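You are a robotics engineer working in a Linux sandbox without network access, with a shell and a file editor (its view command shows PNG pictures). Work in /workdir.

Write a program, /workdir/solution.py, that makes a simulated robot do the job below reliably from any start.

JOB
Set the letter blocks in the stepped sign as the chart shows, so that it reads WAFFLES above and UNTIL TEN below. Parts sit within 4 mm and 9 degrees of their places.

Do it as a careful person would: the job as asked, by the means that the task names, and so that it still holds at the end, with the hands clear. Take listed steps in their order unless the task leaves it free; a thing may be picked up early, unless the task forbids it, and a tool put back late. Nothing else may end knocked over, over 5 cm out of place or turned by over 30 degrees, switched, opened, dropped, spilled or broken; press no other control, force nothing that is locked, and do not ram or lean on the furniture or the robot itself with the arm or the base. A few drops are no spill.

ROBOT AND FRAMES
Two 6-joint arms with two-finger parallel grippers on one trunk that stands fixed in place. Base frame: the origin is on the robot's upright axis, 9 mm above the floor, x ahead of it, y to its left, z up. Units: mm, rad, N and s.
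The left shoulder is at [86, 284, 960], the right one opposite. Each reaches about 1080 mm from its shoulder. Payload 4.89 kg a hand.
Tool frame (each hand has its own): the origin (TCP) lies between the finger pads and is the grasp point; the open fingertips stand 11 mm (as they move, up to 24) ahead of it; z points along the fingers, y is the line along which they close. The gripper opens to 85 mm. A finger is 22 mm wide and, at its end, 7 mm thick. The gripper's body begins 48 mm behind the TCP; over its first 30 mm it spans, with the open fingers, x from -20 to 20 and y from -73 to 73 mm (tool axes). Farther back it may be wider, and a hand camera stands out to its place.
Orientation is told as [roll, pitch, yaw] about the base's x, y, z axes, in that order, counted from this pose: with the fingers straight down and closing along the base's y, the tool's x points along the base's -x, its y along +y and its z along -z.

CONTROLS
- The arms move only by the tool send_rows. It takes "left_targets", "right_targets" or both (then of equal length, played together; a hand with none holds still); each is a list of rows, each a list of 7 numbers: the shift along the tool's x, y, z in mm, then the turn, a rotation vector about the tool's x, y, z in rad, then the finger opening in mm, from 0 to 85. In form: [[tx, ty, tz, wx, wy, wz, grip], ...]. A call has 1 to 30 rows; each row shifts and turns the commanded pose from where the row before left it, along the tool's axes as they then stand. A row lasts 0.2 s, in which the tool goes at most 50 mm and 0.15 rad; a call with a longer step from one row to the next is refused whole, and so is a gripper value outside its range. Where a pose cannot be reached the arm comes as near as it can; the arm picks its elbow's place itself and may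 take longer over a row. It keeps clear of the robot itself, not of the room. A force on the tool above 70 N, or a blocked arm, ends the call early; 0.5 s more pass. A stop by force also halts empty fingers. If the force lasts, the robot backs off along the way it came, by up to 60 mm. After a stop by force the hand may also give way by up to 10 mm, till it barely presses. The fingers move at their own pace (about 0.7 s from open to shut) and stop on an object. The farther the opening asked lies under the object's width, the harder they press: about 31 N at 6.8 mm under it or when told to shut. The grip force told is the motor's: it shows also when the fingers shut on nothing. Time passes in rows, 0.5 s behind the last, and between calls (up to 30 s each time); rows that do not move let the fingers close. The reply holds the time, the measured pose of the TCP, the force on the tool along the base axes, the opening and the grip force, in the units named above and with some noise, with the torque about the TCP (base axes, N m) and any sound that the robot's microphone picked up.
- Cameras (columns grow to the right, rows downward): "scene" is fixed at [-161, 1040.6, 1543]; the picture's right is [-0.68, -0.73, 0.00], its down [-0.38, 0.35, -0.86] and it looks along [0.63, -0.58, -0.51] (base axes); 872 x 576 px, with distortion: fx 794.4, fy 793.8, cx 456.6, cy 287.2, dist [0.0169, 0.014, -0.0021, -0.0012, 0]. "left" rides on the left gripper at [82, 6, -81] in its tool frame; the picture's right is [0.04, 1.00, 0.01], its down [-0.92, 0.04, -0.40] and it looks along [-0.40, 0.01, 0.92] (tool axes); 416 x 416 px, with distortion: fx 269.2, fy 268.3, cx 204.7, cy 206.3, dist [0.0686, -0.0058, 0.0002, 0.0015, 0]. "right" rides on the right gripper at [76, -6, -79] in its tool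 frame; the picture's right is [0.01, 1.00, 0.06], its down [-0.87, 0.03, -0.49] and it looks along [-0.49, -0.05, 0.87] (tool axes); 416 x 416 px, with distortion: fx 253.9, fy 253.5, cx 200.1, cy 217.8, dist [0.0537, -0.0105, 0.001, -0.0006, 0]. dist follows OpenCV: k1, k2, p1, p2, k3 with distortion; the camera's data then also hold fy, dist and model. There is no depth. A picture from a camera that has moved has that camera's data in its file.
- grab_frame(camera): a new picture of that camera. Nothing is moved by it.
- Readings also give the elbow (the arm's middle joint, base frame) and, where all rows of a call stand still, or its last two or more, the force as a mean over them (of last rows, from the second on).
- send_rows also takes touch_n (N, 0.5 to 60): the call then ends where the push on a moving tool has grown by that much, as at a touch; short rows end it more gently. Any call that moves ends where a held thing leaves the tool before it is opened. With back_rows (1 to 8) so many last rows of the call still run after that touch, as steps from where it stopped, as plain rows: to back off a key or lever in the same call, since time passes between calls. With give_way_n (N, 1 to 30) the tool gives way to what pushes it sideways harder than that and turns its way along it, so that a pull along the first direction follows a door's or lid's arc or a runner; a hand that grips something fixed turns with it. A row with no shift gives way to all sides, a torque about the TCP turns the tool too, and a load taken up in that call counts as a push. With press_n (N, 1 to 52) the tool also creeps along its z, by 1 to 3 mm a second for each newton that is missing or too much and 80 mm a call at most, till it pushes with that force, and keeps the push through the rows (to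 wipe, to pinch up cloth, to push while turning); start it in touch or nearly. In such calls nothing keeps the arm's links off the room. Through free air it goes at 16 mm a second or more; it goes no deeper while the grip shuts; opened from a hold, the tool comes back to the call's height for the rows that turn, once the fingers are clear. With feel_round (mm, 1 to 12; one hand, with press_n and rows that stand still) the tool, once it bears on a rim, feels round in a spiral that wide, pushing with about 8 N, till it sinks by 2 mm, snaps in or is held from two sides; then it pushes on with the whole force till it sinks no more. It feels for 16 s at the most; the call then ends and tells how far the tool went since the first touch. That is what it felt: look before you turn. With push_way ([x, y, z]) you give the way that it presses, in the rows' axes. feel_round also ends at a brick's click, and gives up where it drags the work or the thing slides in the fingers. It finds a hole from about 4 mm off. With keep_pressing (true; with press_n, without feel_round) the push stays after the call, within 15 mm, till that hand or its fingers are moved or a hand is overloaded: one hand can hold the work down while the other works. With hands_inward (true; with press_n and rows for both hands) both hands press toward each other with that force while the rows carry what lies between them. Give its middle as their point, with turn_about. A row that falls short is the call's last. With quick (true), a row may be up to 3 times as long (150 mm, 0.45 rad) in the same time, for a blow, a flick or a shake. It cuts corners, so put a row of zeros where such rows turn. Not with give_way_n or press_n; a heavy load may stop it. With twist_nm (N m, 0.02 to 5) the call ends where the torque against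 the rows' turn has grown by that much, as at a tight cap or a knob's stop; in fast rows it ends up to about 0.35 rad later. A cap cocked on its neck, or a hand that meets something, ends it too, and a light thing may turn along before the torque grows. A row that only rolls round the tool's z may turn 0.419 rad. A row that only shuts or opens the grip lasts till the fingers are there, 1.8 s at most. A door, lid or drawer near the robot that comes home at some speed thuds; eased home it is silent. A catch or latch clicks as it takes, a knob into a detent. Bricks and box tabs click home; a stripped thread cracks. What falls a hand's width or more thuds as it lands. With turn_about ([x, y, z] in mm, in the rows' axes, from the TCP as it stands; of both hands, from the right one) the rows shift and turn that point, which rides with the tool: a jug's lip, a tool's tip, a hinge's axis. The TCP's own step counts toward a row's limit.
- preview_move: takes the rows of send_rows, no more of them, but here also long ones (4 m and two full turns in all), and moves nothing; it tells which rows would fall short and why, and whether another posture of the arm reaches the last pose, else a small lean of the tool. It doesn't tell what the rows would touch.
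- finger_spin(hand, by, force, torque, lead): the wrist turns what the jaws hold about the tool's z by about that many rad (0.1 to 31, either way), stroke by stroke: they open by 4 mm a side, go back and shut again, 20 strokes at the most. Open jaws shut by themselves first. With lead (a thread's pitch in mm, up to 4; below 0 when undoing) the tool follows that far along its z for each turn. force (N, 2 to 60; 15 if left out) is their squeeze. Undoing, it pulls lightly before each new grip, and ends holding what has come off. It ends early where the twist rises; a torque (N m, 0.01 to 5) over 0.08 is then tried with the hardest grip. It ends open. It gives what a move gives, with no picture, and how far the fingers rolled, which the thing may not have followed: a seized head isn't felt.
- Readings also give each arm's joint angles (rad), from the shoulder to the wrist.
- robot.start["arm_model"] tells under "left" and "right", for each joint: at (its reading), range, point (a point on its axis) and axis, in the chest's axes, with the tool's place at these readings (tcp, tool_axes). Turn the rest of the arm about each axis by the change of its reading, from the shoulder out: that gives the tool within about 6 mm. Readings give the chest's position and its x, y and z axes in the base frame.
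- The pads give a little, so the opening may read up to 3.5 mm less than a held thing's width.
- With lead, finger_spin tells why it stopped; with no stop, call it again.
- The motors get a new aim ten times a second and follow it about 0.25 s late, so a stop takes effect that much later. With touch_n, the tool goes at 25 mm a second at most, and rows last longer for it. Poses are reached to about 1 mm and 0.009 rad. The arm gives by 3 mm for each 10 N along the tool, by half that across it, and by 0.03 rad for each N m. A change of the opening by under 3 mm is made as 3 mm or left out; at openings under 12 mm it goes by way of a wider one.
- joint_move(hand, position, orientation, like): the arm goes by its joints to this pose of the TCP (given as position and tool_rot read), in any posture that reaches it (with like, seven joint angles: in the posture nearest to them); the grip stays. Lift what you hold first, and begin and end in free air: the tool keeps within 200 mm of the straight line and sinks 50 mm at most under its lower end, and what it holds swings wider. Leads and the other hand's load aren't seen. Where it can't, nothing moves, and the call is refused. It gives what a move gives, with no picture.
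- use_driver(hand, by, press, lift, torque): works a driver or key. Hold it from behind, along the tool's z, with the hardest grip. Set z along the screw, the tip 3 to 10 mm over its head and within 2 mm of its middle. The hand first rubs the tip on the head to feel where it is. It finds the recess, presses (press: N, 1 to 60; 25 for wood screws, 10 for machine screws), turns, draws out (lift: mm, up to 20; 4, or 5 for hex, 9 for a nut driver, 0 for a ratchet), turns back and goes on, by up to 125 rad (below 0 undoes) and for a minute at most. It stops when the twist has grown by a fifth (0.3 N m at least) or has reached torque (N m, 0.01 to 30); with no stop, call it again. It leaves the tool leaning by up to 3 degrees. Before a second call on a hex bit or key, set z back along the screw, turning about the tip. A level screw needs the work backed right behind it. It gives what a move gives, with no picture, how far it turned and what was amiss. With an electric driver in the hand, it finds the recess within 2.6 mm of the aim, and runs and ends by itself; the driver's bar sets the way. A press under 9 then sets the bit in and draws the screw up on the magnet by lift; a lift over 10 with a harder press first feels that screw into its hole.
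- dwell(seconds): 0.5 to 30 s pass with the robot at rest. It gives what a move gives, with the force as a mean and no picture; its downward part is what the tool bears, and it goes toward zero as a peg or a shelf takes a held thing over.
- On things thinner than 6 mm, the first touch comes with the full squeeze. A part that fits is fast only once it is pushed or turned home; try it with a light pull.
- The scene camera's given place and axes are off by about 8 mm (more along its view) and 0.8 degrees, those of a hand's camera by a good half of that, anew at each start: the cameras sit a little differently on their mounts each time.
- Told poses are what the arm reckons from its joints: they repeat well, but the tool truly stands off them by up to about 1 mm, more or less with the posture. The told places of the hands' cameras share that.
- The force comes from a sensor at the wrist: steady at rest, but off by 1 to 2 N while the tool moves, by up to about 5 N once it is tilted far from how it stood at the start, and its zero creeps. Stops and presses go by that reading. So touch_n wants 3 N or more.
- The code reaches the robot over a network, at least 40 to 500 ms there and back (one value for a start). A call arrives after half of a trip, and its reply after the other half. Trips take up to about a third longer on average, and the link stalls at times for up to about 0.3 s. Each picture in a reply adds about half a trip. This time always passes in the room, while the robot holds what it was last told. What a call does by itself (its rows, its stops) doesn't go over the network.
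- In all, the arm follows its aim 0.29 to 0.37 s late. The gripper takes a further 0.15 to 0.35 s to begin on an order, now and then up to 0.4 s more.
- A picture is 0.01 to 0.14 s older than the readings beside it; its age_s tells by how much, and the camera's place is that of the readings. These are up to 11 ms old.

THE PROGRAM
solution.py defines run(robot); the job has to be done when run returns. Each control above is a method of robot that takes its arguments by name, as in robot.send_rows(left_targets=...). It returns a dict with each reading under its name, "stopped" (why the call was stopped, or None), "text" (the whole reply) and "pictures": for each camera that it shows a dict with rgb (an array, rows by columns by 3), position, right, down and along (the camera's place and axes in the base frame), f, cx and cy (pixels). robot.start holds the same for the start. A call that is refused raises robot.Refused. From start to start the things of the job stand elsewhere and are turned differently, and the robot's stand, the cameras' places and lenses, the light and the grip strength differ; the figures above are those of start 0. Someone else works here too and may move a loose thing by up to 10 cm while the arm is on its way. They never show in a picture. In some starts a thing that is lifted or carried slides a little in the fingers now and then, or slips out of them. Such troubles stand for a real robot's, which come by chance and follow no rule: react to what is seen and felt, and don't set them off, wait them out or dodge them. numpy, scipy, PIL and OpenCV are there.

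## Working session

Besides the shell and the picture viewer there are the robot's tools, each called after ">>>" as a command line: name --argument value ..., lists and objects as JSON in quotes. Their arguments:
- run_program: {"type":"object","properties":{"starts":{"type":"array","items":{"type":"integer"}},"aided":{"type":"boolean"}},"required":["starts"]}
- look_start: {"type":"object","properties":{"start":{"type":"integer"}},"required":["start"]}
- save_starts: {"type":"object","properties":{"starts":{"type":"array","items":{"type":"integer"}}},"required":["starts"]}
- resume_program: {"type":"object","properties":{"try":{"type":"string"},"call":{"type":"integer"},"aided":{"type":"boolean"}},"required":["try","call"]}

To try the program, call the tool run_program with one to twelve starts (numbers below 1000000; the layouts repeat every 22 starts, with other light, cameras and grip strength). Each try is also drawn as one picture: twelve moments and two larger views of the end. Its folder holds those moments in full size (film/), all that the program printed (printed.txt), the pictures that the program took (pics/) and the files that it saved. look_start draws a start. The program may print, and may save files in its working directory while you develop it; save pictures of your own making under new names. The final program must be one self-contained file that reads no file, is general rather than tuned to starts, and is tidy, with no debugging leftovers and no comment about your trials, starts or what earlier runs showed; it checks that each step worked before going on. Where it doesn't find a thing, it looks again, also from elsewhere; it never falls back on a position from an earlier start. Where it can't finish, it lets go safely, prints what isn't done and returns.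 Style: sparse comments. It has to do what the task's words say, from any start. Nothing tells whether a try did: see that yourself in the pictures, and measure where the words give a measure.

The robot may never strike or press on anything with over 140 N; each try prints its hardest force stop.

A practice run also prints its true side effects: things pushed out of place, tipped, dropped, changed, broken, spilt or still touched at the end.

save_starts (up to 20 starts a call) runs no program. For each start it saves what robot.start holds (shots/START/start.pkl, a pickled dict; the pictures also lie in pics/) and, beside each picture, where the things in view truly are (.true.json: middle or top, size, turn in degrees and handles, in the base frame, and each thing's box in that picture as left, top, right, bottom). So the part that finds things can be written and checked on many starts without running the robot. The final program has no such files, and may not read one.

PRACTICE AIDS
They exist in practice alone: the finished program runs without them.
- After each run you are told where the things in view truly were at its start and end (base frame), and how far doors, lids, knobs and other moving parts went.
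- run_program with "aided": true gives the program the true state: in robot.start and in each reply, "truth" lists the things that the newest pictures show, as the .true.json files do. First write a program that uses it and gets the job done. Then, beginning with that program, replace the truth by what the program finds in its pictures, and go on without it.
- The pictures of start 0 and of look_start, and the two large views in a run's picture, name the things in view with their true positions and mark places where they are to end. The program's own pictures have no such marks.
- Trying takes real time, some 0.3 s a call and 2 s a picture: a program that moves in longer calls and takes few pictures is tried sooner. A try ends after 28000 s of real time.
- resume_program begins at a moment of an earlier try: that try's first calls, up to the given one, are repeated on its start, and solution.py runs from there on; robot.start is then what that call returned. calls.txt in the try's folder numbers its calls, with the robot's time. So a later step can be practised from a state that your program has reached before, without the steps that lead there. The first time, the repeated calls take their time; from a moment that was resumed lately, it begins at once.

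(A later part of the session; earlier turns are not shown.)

>>> run_program --starts '[2009,2014,2015,2016,2017,2018]' --aided false

```text
start 2009: the program ran to its end; ended at 868 s after 353 calls; force stops 0; side effects: none; picture: runs/032_start2009/film.png
truly, at the start (base frame, mm): stepped sign middle [802.0, 261.0, 771.0], turned -176.0 degrees; letter n block middle [796.0, 598.0, 764.0], turned -46.0 degrees; letter f block middle [641.0, 479.0, 764.0], turned -171.0 degrees; letter s block middle [637.0, 333.0, 764.0], turned -144.0 degrees; letter f block middle [702.0, 67.0, 764.0], turned 130.0 degrees; letter l block middle [865.0, 581.0, 764.0], turned -79.0 degrees; letter w block middle [964.0, 354.0, 764.0], turned 148.0 degrees; letter t block middle [879.0, 127.0, 764.0], turned 33.0 degrees; letter t block middle [1057.0, 438.0, 764.0], turned 27.0 degrees; letter a block middle [702.0, 146.0, 764.0], turned -130.0 degrees; letter n block middle [1054.0, -150.0, 764.0], turned 118.0 degrees; letter l block middle [804.0, 33.0, 764.0], turned 49.0 degrees; letter e block middle [776.0, 72.0, 764.0], turned -13.0 degrees; letter i block middle [816.0, -38.0, 764.0], turned -70.0 degrees; letter u block middle [957.0, 130.0, 764.0], turned -126.0 degrees; letter e block middle [750.0, 36.0, 764.0], turned -11.0 degrees
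truly, at the end (base frame, mm): stepped sign middle [802.0, 261.0, 771.0], turned -176.0 degrees; letter n block middle [911.0, 295.0, 778.0], turned -176.0 degrees; letter f block middle [841.0, 236.0, 812.0], turned -176.0 degrees; letter s block middle [694.0, 227.0, 812.0], turned -176.0 degrees; letter f block middle [805.0, 234.0, 812.0], turned -176.0 degrees; letter l block middle [767.0, 232.0, 812.0], turned -177.0 degrees; letter w block middle [914.0, 241.0, 812.0], turned -176.0 degrees; letter t block middle [874.0, 292.0, 778.0], turned -176.0 degrees; letter t block middle [727.0, 283.0, 778.0], turned -177.0 degrees; letter a block middle [878.0, 238.0, 812.0], turned -176.0 degrees; letter n block middle [654.0, 278.0, 778.0], turned -176.0 degrees; letter l block middle [801.0, 288.0, 778.0], turned -176.0 degrees; letter e block middle [691.0, 280.0, 778.0], turned -177.0 degrees; letter i block middle [837.0, 290.0, 778.0], turned -176.0 degrees; letter u block middle [946.0, 297.0, 778.0], turned -176.0 degrees; letter e block middle [731.0, 229.0, 812.0], turned -176.0 degrees
Setback: the left hand stopped: the held thing left the tool
Done: the sign reads WAFFLES above and UNTIL TEN below.

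start 2014: the program ran to its end; ended at 771 s after 323 calls; force stops 0; side effects: none; picture: runs/032_start2014/film.png
truly, at the start (base frame, mm): stepped sign middle [848.0, 47.0, 769.0], turned -87.0 degrees; letter n block middle [901.0, 470.0, 762.0], turned -129.0 degrees; letter f block middle [628.0, 11.0, 762.0], turned 87.0 degrees; letter s block middle [939.0, 227.0, 762.0], turned -121.0 degrees; letter f block middle [667.0, 127.0, 762.0], turned -157.0 degrees; letter l block middle [728.0, -35.0, 762.0], turned 38.0 degrees; letter w block middle [659.0, 340.0, 762.0], turned 178.0 degrees; letter t block middle [687.0, 467.0, 762.0], turned -169.0 degrees; letter t block middle [939.0, 300.0, 762.0], turned -61.0 degrees; letter a block middle [680.0, -436.0, 762.0], turned 115.0 degrees; letter n block middle [618.0, -266.0, 762.0], turned -159.0 degrees; letter l block middle [757.0, 69.0, 762.0], turned 113.0 degrees; letter e block middle [1043.0, -192.0, 762.0], turned -31.0 degrees; letter i block middle [926.0, 61.0, 762.0], turned 114.0 degrees; letter u block middle [699.0, -75.0, 762.0], turned 1.0 degrees; letter e block middle [921.0, -289.0, 762.0], turned 69.0 degrees
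truly, at the end (base frame, mm): stepped sign middle [848.0, 47.0, 769.0], turned -87.0 degrees; letter n block middle [815.0, 156.0, 776.0], turned -87.0 degrees; letter f block middle [876.0, 48.0, 811.0], turned -87.0 degrees; letter s block middle [882.0, -62.0, 811.0], turned -87.0 degrees; letter f block middle [874.0, 85.0, 811.0], turned -87.0 degrees; letter l block middle [821.0, 46.0, 776.0], turned -87.0 degrees; letter w block middle [870.0, 158.0, 811.0], turned -87.0 degrees; letter t block middle [818.0, 119.0, 776.0], turned -87.0 degrees; letter t block middle [826.0, -28.0, 776.0], turned -87.0 degrees; letter a block middle [872.0, 122.0, 811.0], turned -87.0 degrees; letter n block middle [829.0, -102.0, 776.0], turned -87.0 degrees; letter l block middle [877.0, 12.0, 811.0], turned -87.0 degrees; letter e block middle [880.0, -25.0, 811.0], turned -87.0 degrees; letter i block middle [819.0, 82.0, 776.0], turned -87.0 degrees; letter u block middle [813.0, 193.0, 776.0], turned -87.0 degrees; letter e block middle [828.0, -65.0, 776.0], turned -87.0 degrees
Done: the sign reads WAFFLES above and UNTIL TEN below.

start 2015: the program ran to its end; ended at 944 s after 360 calls; force stops 0; side effects: none; picture: runs/032_start2015/film.png
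truly, at the start (base frame, mm): stepped sign middle [885.0, 32.0, 762.0], turned 4.0 degrees; letter n block middle [912.0, 132.0, 755.0], turned 27.0 degrees; letter f block middle [765.0, 164.0, 755.0], turned -14.0 degrees; letter s block middle [785.0, 589.0, 755.0], turned -10.0 degrees; letter f block middle [832.0, 127.0, 755.0], turned 54.0 degrees; letter l block middle [922.0, 258.0, 755.0], turned -46.0 degrees; letter w block middle [751.0, 244.0, 755.0], turned 137.0 degrees; letter t block middle [949.0, 213.0, 755.0], turned -128.0 degrees; letter t block middle [859.0, 213.0, 755.0], turned 61.0 degrees; letter a block middle [748.0, -105.0, 755.0], turned 69.0 degrees; letter n block middle [1048.0, -340.0, 755.0], turned 148.0 degrees; letter l block middle [803.0, -335.0, 755.0], turned 77.0 degrees; letter e block middle [948.0, -48.0, 755.0], turned -24.0 degrees; letter i block middle [1018.0, -210.0, 755.0], turned 57.0 degrees; letter u block middle [884.0, -329.0, 755.0], turned -33.0 degrees; letter e block middle [878.0, -62.0, 755.0], turned 157.0 degrees
truly, at the end (base frame, mm): stepped sign middle [885.0, 32.0, 762.0], turned 4.0 degrees; letter n block middle [1036.0, 14.0, 769.0], turned 4.0 degrees; letter f block middle [882.0, 59.0, 805.0], turned 4.0 degrees; letter s block middle [994.0, 66.0, 805.0], turned 3.0 degrees; letter f block middle [846.0, 57.0, 805.0], turned 4.0 degrees; letter l block middle [887.0, 5.0, 769.0], turned 4.0 degrees; letter w block middle [770.0, 52.0, 805.0], turned 4.0 degrees; letter t block middle [812.0, 0.0, 769.0], turned 4.0 degrees; letter t block middle [961.0, 10.0, 769.0], turned 4.0 degrees; letter a block middle [807.0, 54.0, 805.0], turned 4.0 degrees; letter n block middle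 [774.0, -3.0, 769.0], turned 3.0 degrees; letter l block middle [920.0, 62.0, 805.0], turned 4.0 degrees; letter e block middle [998.0, 12.0, 769.0], turned 4.0 degrees; letter i block middle [849.0, 2.0, 769.0], turned 4.0 degrees; letter u block middle [736.0, -5.0, 769.0], turned 4.0 degrees; letter e block middle [957.0, 65.0, 805.0], turned 4.0 degrees
Done: the sign reads WAFFLES above and UNTIL TEN below.

start 2016: the program ran to its end; ended at 942 s after 385 calls; force stops 0; side effects: none; picture: runs/032_start2016/film.png
truly, at the start (base frame, mm): stepped sign middle [911.0, 76.0, 768.0], turned -97.0 degrees; letter n block middle [904.0, 301.0, 761.0], turned 64.0 degrees; letter f block middle [932.0, 512.0, 761.0], turned 12.0 degrees; letter s block middle [642.0, 531.0, 761.0], turned 1.0 degrees; letter f block middle [916.0, 349.0, 761.0], turned 1.0 degrees; letter l block middle [741.0, 246.0, 761.0], turned 45.0 degrees; letter w block middle [682.0, 152.0, 761.0], turned 23.0 degrees; letter t block middle [756.0, 515.0, 746.0], turned 50.0 degrees; letter t block middle [759.0, 189.0, 761.0], turned 65.0 degrees; letter a block middle [647.0, -257.0, 761.0], turned 120.0 degrees; letter n block middle [639.0, -174.0, 761.0], turned -115.0 degrees; letter l block middle [770.0, 126.0, 761.0], turned 118.0 degrees; letter e block middle [799.0, -13.0, 761.0], turned 136.0 degrees; letter i block middle [644.0, 60.0, 761.0], turned -117.0 degrees; letter u block middle [1033.0, -166.0, 761.0], turned 15.0 degrees; letter e block middle [921.0, -140.0, 761.0], turned 174.0 degrees
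truly, at the end (base frame, mm): stepped sign middle [911.0, 76.0, 768.0], turned -97.0 degrees; letter n block middle [897.0, 192.0, 775.0], turned -97.0 degrees; letter f block middle [944.0, 110.0, 811.0], turned -96.0 degrees; letter s block middle [926.0, -39.0, 811.0], turned -96.0 degrees; letter f block middle [939.0, 73.0, 811.0], turned -97.0 degrees; letter l block middle [884.0, 79.0, 775.0], turned -97.0 degrees; letter w block middle [953.0, 185.0, 811.0], turned -96.0 degrees; letter t block middle [893.0, 154.0, 775.0], turned -97.0 degrees; letter t block middle [875.0, 4.0, 775.0], turned -97.0 degrees; letter a block middle [948.0, 148.0, 811.0], turned -97.0 degrees; letter n block middle [866.0, -70.0, 775.0], turned -97.0 degrees; letter l block middle [935.0, 36.0, 811.0], turned -97.0 degrees; letter e block middle [871.0, -32.0, 775.0], turned -97.0 degrees; letter i block middle [889.0, 116.0, 775.0], turned -96.0 degrees; letter u block middle [902.0, 228.0, 775.0], turned -97.0 degrees; letter e block middle [930.0, -2.0, 811.0], turned -97.0 degrees
truly, parts that move: lobby door handle turns from 0 (shut) to 45 (open) degrees: -0 at the start, -0 to -0 on the way, -0 at the end
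Setback: the left hand stopped: the held thing left the tool
Done: the sign reads WAFFLES above and UNTIL TEN below.

start 2017: the program ran to its end; ended at 763 s after 311 calls; force stops 0; side effects: none; picture: runs/032_start2017/film.png
truly, at the start (base frame, mm): stepped sign middle [725.0, 273.0, 770.0], turned -51.0 degrees; letter n block middle [538.0, 523.0, 763.0], turned -153.0 degrees; letter f block middle [570.0, 451.0, 763.0], turned -27.0 degrees; letter s block middle [804.0, 688.0, 763.0], turned -173.0 degrees; letter f block middle [902.0, 426.0, 763.0], turned 65.0 degrees; letter l block middle [708.0, 697.0, 763.0], turned -4.0 degrees; letter w block middle [896.0, 591.0, 763.0], turned -48.0 degrees; letter t block middle [527.0, 568.0, 763.0], turned 64.0 degrees; letter t block middle [872.0, 358.0, 763.0], turned -168.0 degrees; letter a block middle [914.0, 273.0, 763.0], turned -180.0 degrees; letter n block middle [870.0, 84.0, 763.0], turned -145.0 degrees; letter l block middle [729.0, -118.0, 763.0], turned 137.0 degrees; letter e block middle [695.0, 14.0, 763.0], turned 170.0 degrees; letter i block middle [942.0, 214.0, 763.0], turned -51.0 degrees; letter u block middle [879.0, -213.0, 763.0], turned 86.0 degrees; letter e block middle [1040.0, 6.0, 763.0], turned -104.0 degrees
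truly, at the end (base frame, mm): stepped sign middle [725.0, 273.0, 770.0], turned -51.0 degrees; letter n block middle [637.0, 339.0, 776.0], turned -51.0 degrees; letter f block middle [723.0, 317.0, 810.0], turned -51.0 degrees; letter s block middle [813.0, 207.0, 810.0], turned -50.0 degrees; letter f block middle [746.0, 289.0, 810.0], turned -51.0 degrees; letter l block middle [705.0, 257.0, 776.0], turned -51.0 degrees; letter w block middle [678.0, 373.0, 810.0], turned -51.0 degrees; letter t block middle [750.0, 202.0, 776.0], turned -51.0 degrees; letter t block middle [660.0, 312.0, 776.0], turned -51.0 degrees; letter a block middle [701.0, 344.0, 810.0], turned -51.0 degrees; letter n block middle [795.0, 146.0, 776.0], turned -51.0 degrees; letter l block middle [768.0, 262.0, 810.0], turned -51.0 degrees; letter e block middle [773.0, 175.0, 776.0], turned -51.0 degrees; letter i block middle [683.0, 283.0, 776.0], turned -51.0 degrees; letter u block middle [616.0, 366.0, 776.0], turned -50.0 degrees; letter e block middle [791.0, 234.0, 810.0], turned -51.0 degrees
Setback: the left hand stopped: the held thing left the tool
Done: the sign reads WAFFLES above and UNTIL TEN below.

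start 2018: the program ran to its end; ended at 738 s after 292 calls; force stops 0; side effects: none; picture: runs/032_start2018/film.png
truly, at the start (base frame, mm): stepped sign middle [895.0, 195.0, 770.0], turned -83.0 degrees; letter n block middle [696.0, 226.0, 764.0], turned 20.0 degrees; letter f block middle [791.0, 133.0, 764.0], turned 39.0 degrees; letter s block middle [787.0, 624.0, 764.0], turned -173.0 degrees; letter f block middle [678.0, 362.0, 764.0], turned 40.0 degrees; letter l block middle [797.0, 214.0, 764.0], turned 49.0 degrees; letter w block middle [647.0, 469.0, 764.0], turned 147.0 degrees; letter t block middle [966.0, 501.0, 764.0], turned -72.0 degrees; letter t block middle [1003.0, 189.0, 764.0], turned -90.0 degrees; letter a block middle [768.0, -255.0, 764.0], turned -179.0 degrees; letter n block middle [715.0, -107.0, 764.0], turned -34.0 degrees; letter l block middle [741.0, -185.0, 764.0], turned -109.0 degrees; letter e block middle [840.0, -282.0, 764.0], turned -28.0 degrees; letter i block middle [838.0, 5.0, 764.0], turned 11.0 degrees; letter u block middle [761.0, 6.0, 764.0], turned 59.0 degrees; letter e block middle [805.0, 89.0, 764.0], turned 3.0 degrees
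truly, at the end (base frame, mm): stepped sign middle [895.0, 195.0, 770.0], turned -83.0 degrees; letter n block middle [857.0, 297.0, 777.0], turned -83.0 degrees; letter f block middle [916.0, 233.0, 810.0], turned -83.0 degrees; letter s block middle [934.0, 93.0, 810.0], turned -83.0 degrees; letter f block middle [921.0, 198.0, 810.0], turned -83.0 degrees; letter l block middle [869.0, 191.0, 777.0], turned -83.0 degrees; letter w block middle [908.0, 304.0, 810.0], turned -83.0 degrees; letter t block middle [877.0, 121.0, 777.0], turned -83.0 degrees; letter t block middle [861.0, 262.0, 777.0], turned -83.0 degrees; letter a block middle [913.0, 269.0, 810.0], turned -83.0 degrees; letter n block middle [886.0, 51.0, 777.0], turned -83.0 degrees; letter l block middle [925.0, 163.0, 810.0], turned -83.0 degrees; letter e block middle [929.0, 127.0, 810.0], turned -83.0 degrees; letter i block middle [865.0, 227.0, 777.0], turned -83.0 degrees; letter u block middle [852.0, 333.0, 777.0], turned -83.0 degrees; letter e block middle [882.0, 85.0, 777.0], turned -83.0 degrees
Done: the sign reads WAFFLES above and UNTIL TEN below.
```

View /workdir/runs/032_start2009/film.png

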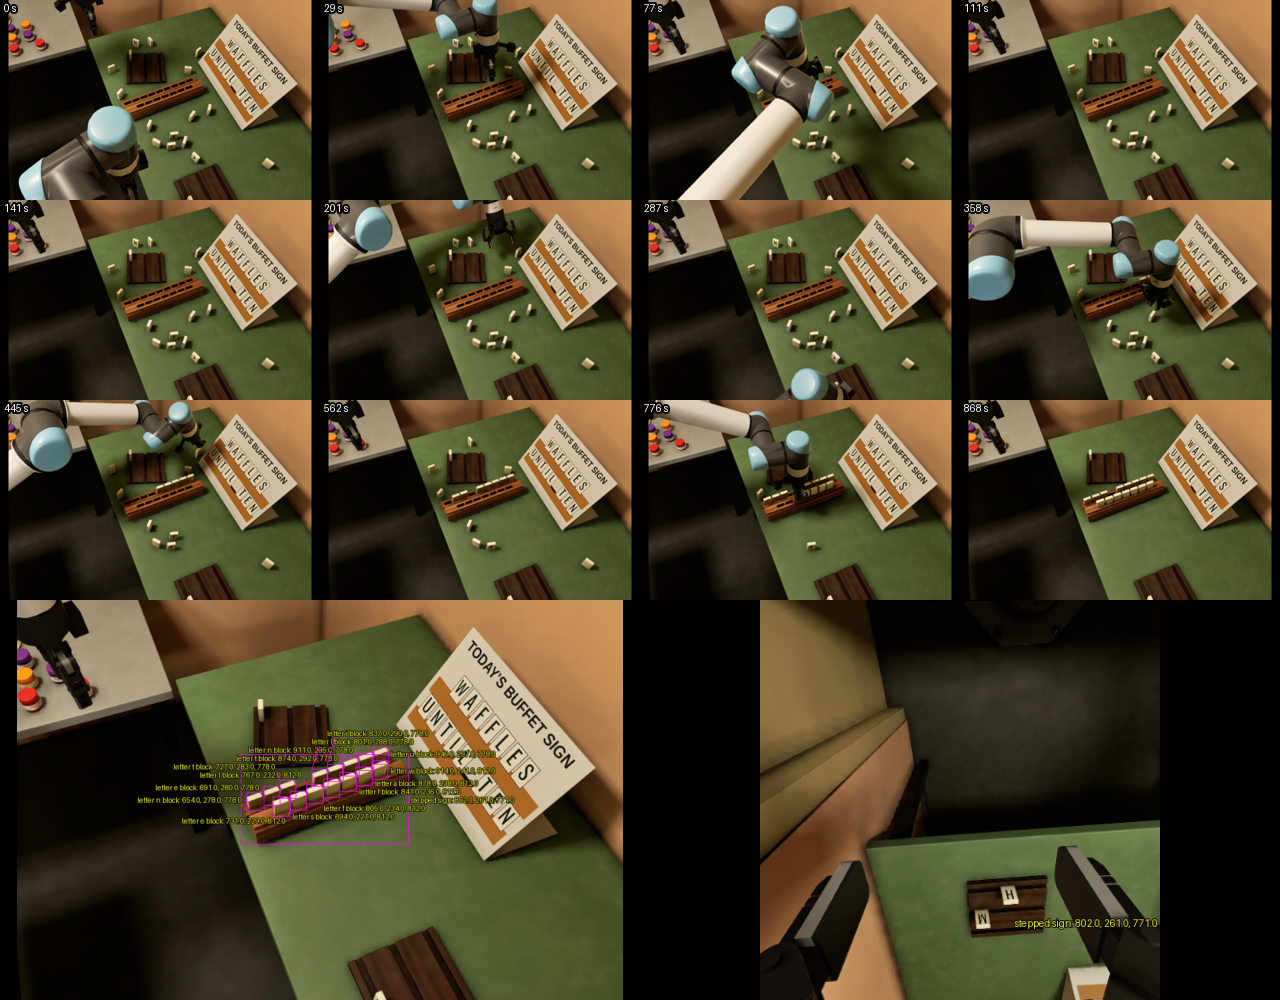

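>>> run_program --starts '[2019,2020,2021,2022,2023,2024]' --aided false

```text
start 2019: the program ran to its end; ended at 796 s after 328 calls; force stops 0; side effects: none; picture: runs/033_start2019/film.png
truly, at the start (base frame, mm): stepped sign middle [846.0, -1.0, 761.0], turned -108.0 degrees; letter n block middle [715.0, 138.0, 755.0], turned 133.0 degrees; letter f block middle [819.0, 473.0, 755.0], turned -73.0 degrees; letter s block middle [694.0, 376.0, 755.0], turned -98.0 degrees; letter f block middle [765.0, -17.0, 755.0], turned -118.0 degrees; letter l block middle [928.0, -110.0, 755.0], turned -52.0 degrees; letter w block middle [762.0, 82.0, 755.0], turned -173.0 degrees; letter t block middle [933.0, 236.0, 755.0], turned -42.0 degrees; letter t block middle [652.0, 0.0, 755.0], turned -120.0 degrees; letter a block middle [726.0, -75.0, 755.0], turned -106.0 degrees; letter n block middle [805.0, -475.0, 755.0], turned -142.0 degrees; letter e block middle [634.0, -422.0, 755.0], turned 84.0 degrees; letter i block middle [748.0, -451.0, 755.0], turned -150.0 degrees; letter u block middle [703.0, -169.0, 755.0], turned -31.0 degrees; letter e block middle [644.0, -274.0, 755.0], turned 136.0 degrees; letter h block middle [707.0, -290.0, 760.0], turned -115.0 degrees
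truly, at the end (base frame, mm): stepped sign middle [845.0, -1.0, 761.0], turned -108.0 degrees; letter n block middle [853.0, 107.0, 768.0], turned -108.0 degrees; letter f block middle [881.0, 24.0, 801.0], turned -108.0 degrees; letter s block middle [838.0, -110.0, 801.0], turned -108.0 degrees; letter f block middle [870.0, -10.0, 801.0], turned -108.0 degrees; letter l block middle [860.0, -43.0, 801.0], turned -108.0 degrees; letter w block middle [903.0, 91.0, 801.0], turned -108.0 degrees; letter t block middle [799.0, -61.0, 768.0], turned -107.0 degrees; letter t block middle [843.0, 74.0, 768.0], turned -107.0 degrees; letter a block middle [891.0, 58.0, 801.0], turned -107.0 degrees; letter n block middle [778.0, -128.0, 768.0], turned -108.0 degrees; letter l block middle [821.0, 7.0, 768.0], turned -108.0 degrees; letter e block middle [848.0, -77.0, 801.0], turned -108.0 degrees; letter i block middle [831.0, 40.0, 768.0], turned -108.0 degrees; letter u block middle [864.0, 142.0, 768.0], turned -108.0 degrees; letter e block middle [788.0, -94.0, 768.0], turned -108.0 degrees
truly, parts that move: lobby door handle turns from 0 (shut) to 45 (open) degrees: -0 at the start, -0 to -0 on the way, -0 at the end
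Done: the sign reads WAFFLES above and UNTIL TEN below.

start 2020: the program ran to its end; ended at 672 s after 285 calls; force stops 0; side effects: none; picture: runs/033_start2020/film.png
truly, at the start (base frame, mm): stepped sign middle [757.0, 318.0, 772.0], turned 16.0 degrees; letter n block middle [576.0, 408.0, 766.0], turned 143.0 degrees; letter f block middle [674.0, 691.0, 766.0], turned 138.0 degrees; letter s block middle [865.0, 544.0, 766.0], turned 81.0 degrees; letter f block middle [917.0, 490.0, 766.0], turned 147.0 degrees; letter l block middle [727.0, 667.0, 766.0], turned 139.0 degrees; letter w block middle [537.0, 536.0, 766.0], turned 45.0 degrees; letter t block middle [871.0, 466.0, 766.0], turned 65.0 degrees; letter t block middle [569.0, 462.0, 766.0], turned -85.0 degrees; letter a block middle [720.0, -176.0, 766.0], turned 98.0 degrees; letter n block middle [817.0, 135.0, 766.0], turned 16.0 degrees; letter l block middle [816.0, 246.0, 766.0], turned -93.0 degrees; letter e block middle [700.0, 196.0, 766.0], turned -46.0 degrees; letter i block middle [862.0, 184.0, 766.0], turned -160.0 degrees; letter u block middle [875.0, 270.0, 766.0], turned 153.0 degrees; letter e block middle [997.0, 50.0, 766.0], turned -113.0 degrees
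truly, at the end (base frame, mm): stepped sign middle [757.0, 318.0, 772.0], turned 16.0 degrees; letter n block middle [658.0, 261.0, 779.0], turned 16.0 degrees; letter f block middle [714.0, 334.0, 815.0], turned 16.0 degrees; letter s block middle [857.0, 377.0, 815.0], turned 16.0 degrees; letter f block middle [749.0, 344.0, 815.0], turned 16.0 degrees; letter l block middle [786.0, 355.0, 815.0], turned 17.0 degrees; letter w block middle [642.0, 314.0, 815.0], turned 16.0 degrees; letter t block middle [693.0, 271.0, 779.0], turned 16.0 degrees; letter t block middle [837.0, 314.0, 779.0], turned 17.0 degrees; letter a block middle [679.0, 323.0, 815.0], turned 16.0 degrees; letter n block middle [908.0, 335.0, 779.0], turned 16.0 degrees; letter l block middle [765.0, 292.0, 779.0], turned 16.0 degrees; letter e block middle [872.0, 324.0, 779.0], turned 16.0 degrees; letter i block middle [730.0, 281.0, 779.0], turned 17.0 degrees; letter u block middle [623.0, 250.0, 779.0], turned 16.0 degrees; letter e block middle [821.0, 366.0, 815.0], turned 16.0 degrees
Done: the sign reads WAFFLES above and UNTIL TEN below.

start 2021: the program ran to its end; ended at 734 s after 293 calls; force stops 0; side effects: none; picture: runs/033_start2021/film.png
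truly, at the start (base frame, mm): stepped sign middle [667.0, 95.0, 773.0], turned 93.0 degrees; letter n block middle [854.0, 163.0, 767.0], turned -6.0 degrees; letter f block middle [661.0, 354.0, 767.0], turned 108.0 degrees; letter s block middle [805.0, 282.0, 767.0], turned 131.0 degrees; letter f block middle [604.0, 426.0, 767.0], turned -6.0 degrees; letter l block middle [892.0, 566.0, 767.0], turned 156.0 degrees; letter w block middle [648.0, 415.0, 767.0], turned 96.0 degrees; letter t block middle [759.0, 226.0, 767.0], turned -32.0 degrees; letter t block middle [887.0, 219.0, 767.0], turned 155.0 degrees; letter a block middle [867.0, 40.0, 767.0], turned 168.0 degrees; letter n block middle [927.0, 70.0, 767.0], turned 130.0 degrees; letter l block middle [681.0, -304.0, 767.0], turned -87.0 degrees; letter e block middle [812.0, 76.0, 767.0], turned 89.0 degrees; letter i block middle [933.0, -175.0, 767.0], turned 125.0 degrees; letter u block middle [1001.0, -272.0, 767.0], turned -153.0 degrees; letter e block middle [694.0, -164.0, 767.0], turned 6.0 degrees
truly, at the end (base frame, mm): stepped sign middle [667.0, 95.0, 773.0], turned 93.0 degrees; letter n block middle [700.0, -11.0, 780.0], turned 93.0 degrees; letter f block middle [642.0, 57.0, 814.0], turned 93.0 degrees; letter s block middle [635.0, 201.0, 814.0], turned 93.0 degrees; letter f block middle [641.0, 93.0, 814.0], turned 93.0 degrees; letter l block middle [694.0, 96.0, 780.0], turned 93.0 degrees; letter w block middle [646.0, -14.0, 814.0], turned 93.0 degrees; letter t block middle [697.0, 24.0, 780.0], turned 93.0 degrees; letter t block middle [690.0, 169.0, 780.0], turned 93.0 degrees; letter a block middle [644.0, 22.0, 814.0], turned 93.0 degrees; letter n block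 middle [686.0, 239.0, 780.0], turned 93.0 degrees; letter l block middle [639.0, 129.0, 814.0], turned 93.0 degrees; letter e block middle [688.0, 204.0, 780.0], turned 93.0 degrees; letter i block middle [696.0, 60.0, 780.0], turned 93.0 degrees; letter u block middle [701.0, -48.0, 780.0], turned 93.0 degrees; letter e block middle [637.0, 166.0, 814.0], turned 93.0 degrees
Done: the sign reads WAFFLES above and UNTIL TEN below.

start 2022: the program ran to its end; ended at 1111 s after 461 calls; force stops 0; side effects: none; picture: runs/033_start2022/film.png
truly, at the start (base frame, mm): stepped sign middle [923.0, 188.0, 762.0], turned 118.0 degrees; letter n block middle [736.0, 337.0, 756.0], turned -78.0 degrees; letter f block middle [573.0, 563.0, 756.0], turned -44.0 degrees; letter s block middle [766.0, 191.0, 756.0], turned -69.0 degrees; letter f block middle [975.0, 399.0, 756.0], turned 171.0 degrees; letter l block middle [710.0, 195.0, 756.0], turned -65.0 degrees; letter w block middle [927.0, 516.0, 756.0], turned -53.0 degrees; letter t block middle [915.0, 431.0, 756.0], turned 121.0 degrees; letter t block middle [890.0, 649.0, 756.0], turned -163.0 degrees; letter a block middle [731.0, 80.0, 756.0], turned 45.0 degrees; letter n block middle [760.0, 6.0, 756.0], turned -159.0 degrees; letter l block middle [837.0, 24.0, 756.0], turned -30.0 degrees; letter e block middle [726.0, -77.0, 756.0], turned 105.0 degrees; letter i block middle [766.0, 252.0, 756.0], turned 84.0 degrees; letter u block middle [862.0, -254.0, 756.0], turned 179.0 degrees; letter e block middle [954.0, -20.0, 756.0], turned 109.0 degrees
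truly, at the end (base frame, mm): stepped sign middle [923.0, 193.0, 762.0], turned 118.0 degrees; letter n block middle [995.0, 112.0, 769.0], turned 118.0 degrees; letter f block middle [917.0, 150.0, 802.0], turned 118.0 degrees; letter s block middle [851.0, 274.0, 802.0], turned 118.0 degrees; letter f block middle [901.0, 180.0, 802.0], turned 118.0 degrees; letter l block middle [885.0, 211.0, 802.0], turned 118.0 degrees; letter w block middle [950.0, 88.0, 802.0], turned 118.0 degrees; letter t block middle [914.0, 267.0, 769.0], turned 117.0 degrees; letter t block middle [979.0, 143.0, 769.0], turned 118.0 degrees; letter a block middle [934.0, 119.0, 802.0], turned 118.0 degrees; letter n block middle [880.0, 328.0, 769.0], turned 118.0 degrees; letter l block middle [946.0, 206.0, 769.0], turned 118.0 degrees; letter e block middle [896.0, 298.0, 769.0], turned 118.0 degrees; letter i block middle [963.0, 175.0, 769.0], turned 118.0 degrees; letter u block middle [1011.0, 81.0, 769.0], turned 118.0 degrees; letter e block middle [868.0, 243.0, 802.0], turned 118.0 degrees
Setback: the left hand stopped: the held thing left the tool
Setback: a block would not go into its pocket
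Setback: the left hand stopped: the held thing left the tool
Done: the sign reads WAFFLES above and UNTIL TEN below.

start 2023: the program ran to its end; ended at 746 s after 315 calls; force stops 0; side effects: none; picture: runs/033_start2023/film.png
truly, at the start (base frame, mm): stepped sign middle [898.0, 211.0, 773.0], turned -71.0 degrees; letter n block middle [589.0, 307.0, 767.0], turned 113.0 degrees; letter f block middle [733.0, 342.0, 767.0], turned 46.0 degrees; letter s block middle [848.0, 579.0, 767.0], turned 66.0 degrees; letter f block middle [768.0, 294.0, 767.0], turned -52.0 degrees; letter l block middle [746.0, 60.0, 767.0], turned -28.0 degrees; letter w block middle [571.0, 377.0, 767.0], turned -10.0 degrees; letter t block middle [668.0, 351.0, 767.0], turned -117.0 degrees; letter t block middle [716.0, 632.0, 767.0], turned -115.0 degrees; letter a block middle [596.0, 244.0, 767.0], turned -30.0 degrees; letter n block middle [645.0, -26.0, 767.0], turned 128.0 degrees; letter l block middle [791.0, 148.0, 767.0], turned 77.0 degrees; letter e block middle [1010.0, -131.0, 767.0], turned 14.0 degrees; letter i block middle [725.0, 198.0, 767.0], turned 32.0 degrees; letter u block middle [663.0, 196.0, 767.0], turned -95.0 degrees; letter e block middle [823.0, -271.0, 767.0], turned 27.0 degrees
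truly, at the end (base frame, mm): stepped sign middle [898.0, 211.0, 773.0], turned -71.0 degrees; letter n block middle [919.0, 69.0, 780.0], turned -72.0 degrees; letter f block middle [912.0, 254.0, 814.0], turned -71.0 degrees; letter s block middle [957.0, 119.0, 814.0], turned -71.0 degrees; letter f block middle [924.0, 220.0, 814.0], turned -71.0 degrees; letter l block middle [935.0, 187.0, 814.0], turned -71.0 degrees; letter w block middle [889.0, 321.0, 814.0], turned -71.0 degrees; letter t block middle [897.0, 135.0, 780.0], turned -71.0 degrees; letter t block middle [851.0, 270.0, 780.0], turned -71.0 degrees; letter a block middle [901.0, 287.0, 814.0], turned -71.0 degrees; letter n block middle [839.0, 304.0, 780.0], turned -71.0 degrees; letter l block middle [874.0, 203.0, 780.0], turned -71.0 degrees; letter e block middle [908.0, 102.0, 780.0], turned -71.0 degrees; letter i block middle [863.0, 236.0, 780.0], turned -71.0 degrees; letter u block middle [828.0, 338.0, 780.0], turned -71.0 degrees; letter e block middle [947.0, 152.0, 814.0], turned -71.0 degrees
Done: the sign reads WAFFLES above and UNTIL TEN below.

start 2024: the program ran to its end; ended at 684 s after 291 calls; force stops 0; side effects: none; picture: runs/033_start2024/film.png
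truly, at the start (base frame, mm): stepped sign middle [874.0, 208.0, 760.0], turned 101.0 degrees; letter n block middle [862.0, 559.0, 754.0], turned 125.0 degrees; letter f block middle [840.0, 444.0, 754.0], turned -9.0 degrees; letter s block middle [722.0, 690.0, 754.0], turned -140.0 degrees; letter f block middle [716.0, 319.0, 754.0], turned -150.0 degrees; letter l block middle [958.0, 543.0, 754.0], turned -108.0 degrees; letter w block middle [509.0, 518.0, 754.0], turned -94.0 degrees; letter t block middle [550.0, 387.0, 754.0], turned 131.0 degrees; letter t block middle [622.0, 165.0, 754.0], turned -67.0 degrees; letter a block middle [642.0, 8.0, 754.0], turned 43.0 degrees; letter n block middle [714.0, 123.0, 754.0], turned -106.0 degrees; letter l block middle [967.0, -55.0, 754.0], turned -145.0 degrees; letter e block middle [714.0, -108.0, 754.0], turned -143.0 degrees; letter i block middle [769.0, 162.0, 754.0], turned 142.0 degrees; letter u block middle [669.0, -43.0, 754.0], turned 3.0 degrees; letter e block middle [679.0, 81.0, 754.0], turned -102.0 degrees
truly, at the end (base frame, mm): stepped sign middle [874.0, 208.0, 760.0], turned 101.0 degrees; letter n block middle [919.0, 109.0, 767.0], turned 101.0 degrees; letter f block middle [855.0, 168.0, 800.0], turned 101.0 degrees; letter s block middle [828.0, 306.0, 800.0], turned 102.0 degrees; letter f block middle [848.0, 203.0, 800.0], turned 101.0 degrees; letter l block middle [900.0, 212.0, 767.0], turned 101.0 degrees; letter w block middle [869.0, 99.0, 800.0], turned 101.0 degrees; letter t block middle [886.0, 282.0, 767.0], turned 101.0 degrees; letter t block middle [913.0, 144.0, 767.0], turned 101.0 degrees; letter a block middle [862.0, 133.0, 800.0], turned 101.0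 degrees; letter n block middle [872.0, 352.0, 767.0], turned 101.0 degrees; letter l block middle [842.0, 238.0, 800.0], turned 101.0 degrees; letter e block middle [835.0, 271.0, 800.0], turned 101.0 degrees; letter i block middle [906.0, 178.0, 767.0], turned 101.0 degrees; letter u block middle [927.0, 74.0, 767.0], turned 101.0 degrees; letter e block middle [879.0, 316.0, 767.0], turned 101.0 degrees
Done: the sign reads WAFFLES above and UNTIL TEN below.
```

```bash
cd /workdir; ls runs/033_start2022; cat runs/033_start2022/printed.txt; head -5 runs/033_start2022/calls.txt; grep -n -i -E "left the tool|stop" runs/033_start2022/calls.txt | cut -c1-200 | head -80; cat fp.py
```

```text
calls.txt
film
film.png
pics
printed.txt
solution.py
Setback: the left hand stopped: the held thing left the tool
Setback: a block would not go into its pocket
Setback: the left hand stopped: the held thing left the tool
Done: the sign reads WAFFLES above and UNTIL TEN below.
1 0.1 s grab_frame
2 0.2 s grab_frame
3 2.2 s send_rows
4 2.2 s grab_frame
5 4.9 s send_rows
"""montage of a final-build run's pictures: python3 fp.py RUN a b [step] | list"""
import sys,glob,json
from util import *
run=sys.argv[1]
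T={int(l.split()[0]):float(l.split()[1]) for l in open(f'runs/{run}/calls.txt')}
F={int(f.split('/')[-1].split('_')[0]):f for f in glob.glob(f'runs/{run}/pics/*.png') if '/000_' not in f}
G=[int(l.split()[0]) for l in open(f'runs/{run}/calls.txt') if 'grab' in l];assert len(G)==len(F);F=dict(zip(G,[F[n] for n in sorted(F)]))
if ',' in sys.argv[2]: N=[int(x) for x in sys.argv[2].split(',') if x]
else: N=[n for n in sorted(F) if int(sys.argv[2])<=n<=int(sys.argv[3])][::int(sys.argv[4]) if len(sys.argv)>4 else 1]
ims=[label(cv2.imread(F[n]),f"{n}{F[n].split('_')[-1][0]} {T[n]:.0f}s") for n in N]
k=len(ims);print(k)
cv2.imwrite('tmp/m.png',mont(ims,min(k,4 if k<13 else 6 if k<31 else 8),2 if k<3 else 1 if k<13 else .66 if k<31 else .5))
```

View /workdir/runs/033_start2022/film.png

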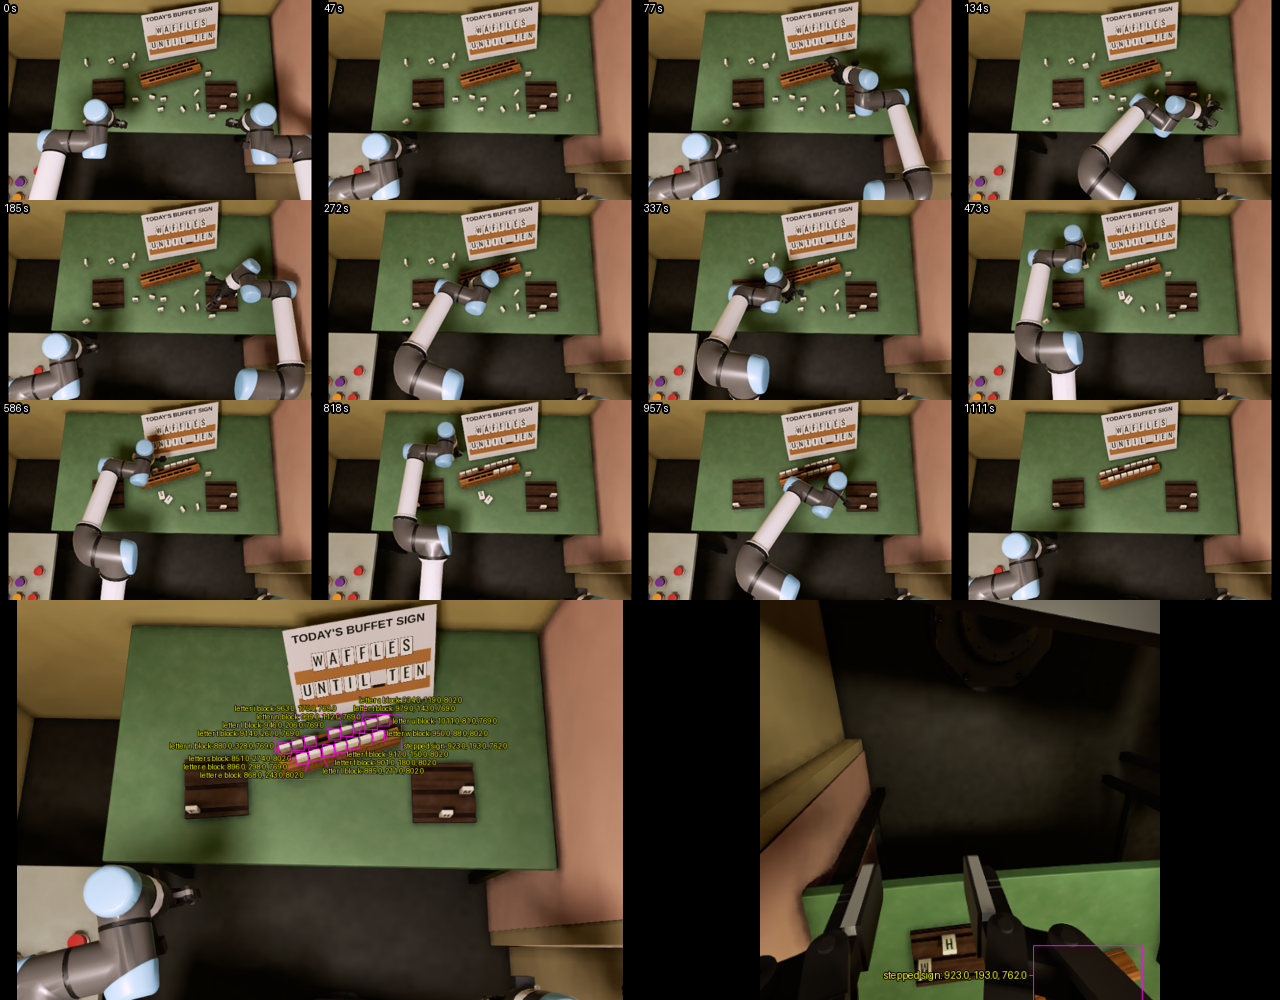

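```bash
cd /workdir; awk '{printf "%s%s", ($3=="s"?"":""), ($4=="grab_frame"?"\n"$1" "$2" G ":"s")}' runs/033_start2022/calls.txt | awk 'NR>1 && $2>260' | tr '\n' '|' 
```

```text
99 263.7 G ss|102 272.7 G sssss|108 287.6 G s|110 290.4 G sss|114 297.6 G s|116 302.8 G ssss|121 313.7 G s|123 316.5 G ssss|128 326.2 G s|130 331.9 G ssss|135 341.4 G s|137 344.2 G sss|141 351.8 G s|143 358.9 G sssss|149 369.5 G s|151 373.8 G ss|154 382.8 G s|156 385.4 G s|158 388.5 G s|160 392.6 G s|162 396.5 G s|164 402.1 G s|166 411.4 G s|168 414.8 G s|170 418.5 G s|172 424.8 G s|174 448.5 G ssss|179 460.5 G s|181 463.3 G sss|185 470.7 G s|187 473.4 G ssss|192 482.7 G s|194 485.5 G sss|198 493.1 G s|200 500.2 G ssss|205 510.3 G s|207 513.1 G sssssssssssssssssss|227 569.0 G s|229 571.9 G ssssssssssssssssssss|250 635.2 G sss|254 642.3 G s|256 645.6 G s|258 649.5 G ss|261 658.2 G s|263 660.4 G s|265 669.1 G ssss|270 680.6 G s|272 683.4 G sss|276 690.6 G ss|279 700.5 G sssss|285 716.5 G s|287 719.4 G sss|291 726.8 G s|293 732.9 G ssss|298 745.6 G s|300 748.4 G sss|304 756.0 G s|306 759.9 G ssss|311 769.5 G s|313 772.4 G sss|317 779.5 G s|319 785.6 G ssss|324 797.4 G s|326 800.3 G sss|330 807.4 G s|332 812.4 G ssss|337 821.4 G s|339 824.2 G sss|343 831.2 G s|345 847.0 G sssss|351 861.3 G sss|355 869.6 G s|357 878.0 G ssss|362 890.3 G sss|366 898.8 G s|368 904.0 G ssss|373 913.9 G s|375 916.5 G ssss|380 926.4 G s|382 936.6 G ssss|387 946.3 G sss|391 954.5 G s|393 957.1 G ssss|398 966.8 G s|400 969.6 G sss|404 977.0 G s|406 991.8 G ssss|411 1004.5 G sss|415 1012.1 G s|417 1022.3 G ssss|422 1034.5 G sss|426 1042.7 G s|428 1047.9 G sssss|434 1058.1 G s|436 1060.3 G s|438 1062.9 G s|440 1066.9 G ssss|445 1075.9 G s|447 1078.7 G sss|451 1085.8 G s|453 1088.6 G s|455 1092.8 G s|457 1095.4 G ss|460 1104.9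 G s|
```

```bash
cd /workdir; python3 fp.py 033_start2022 194,200,205,207,227,229,250,254,256,265,270,272
```

```text
12
```

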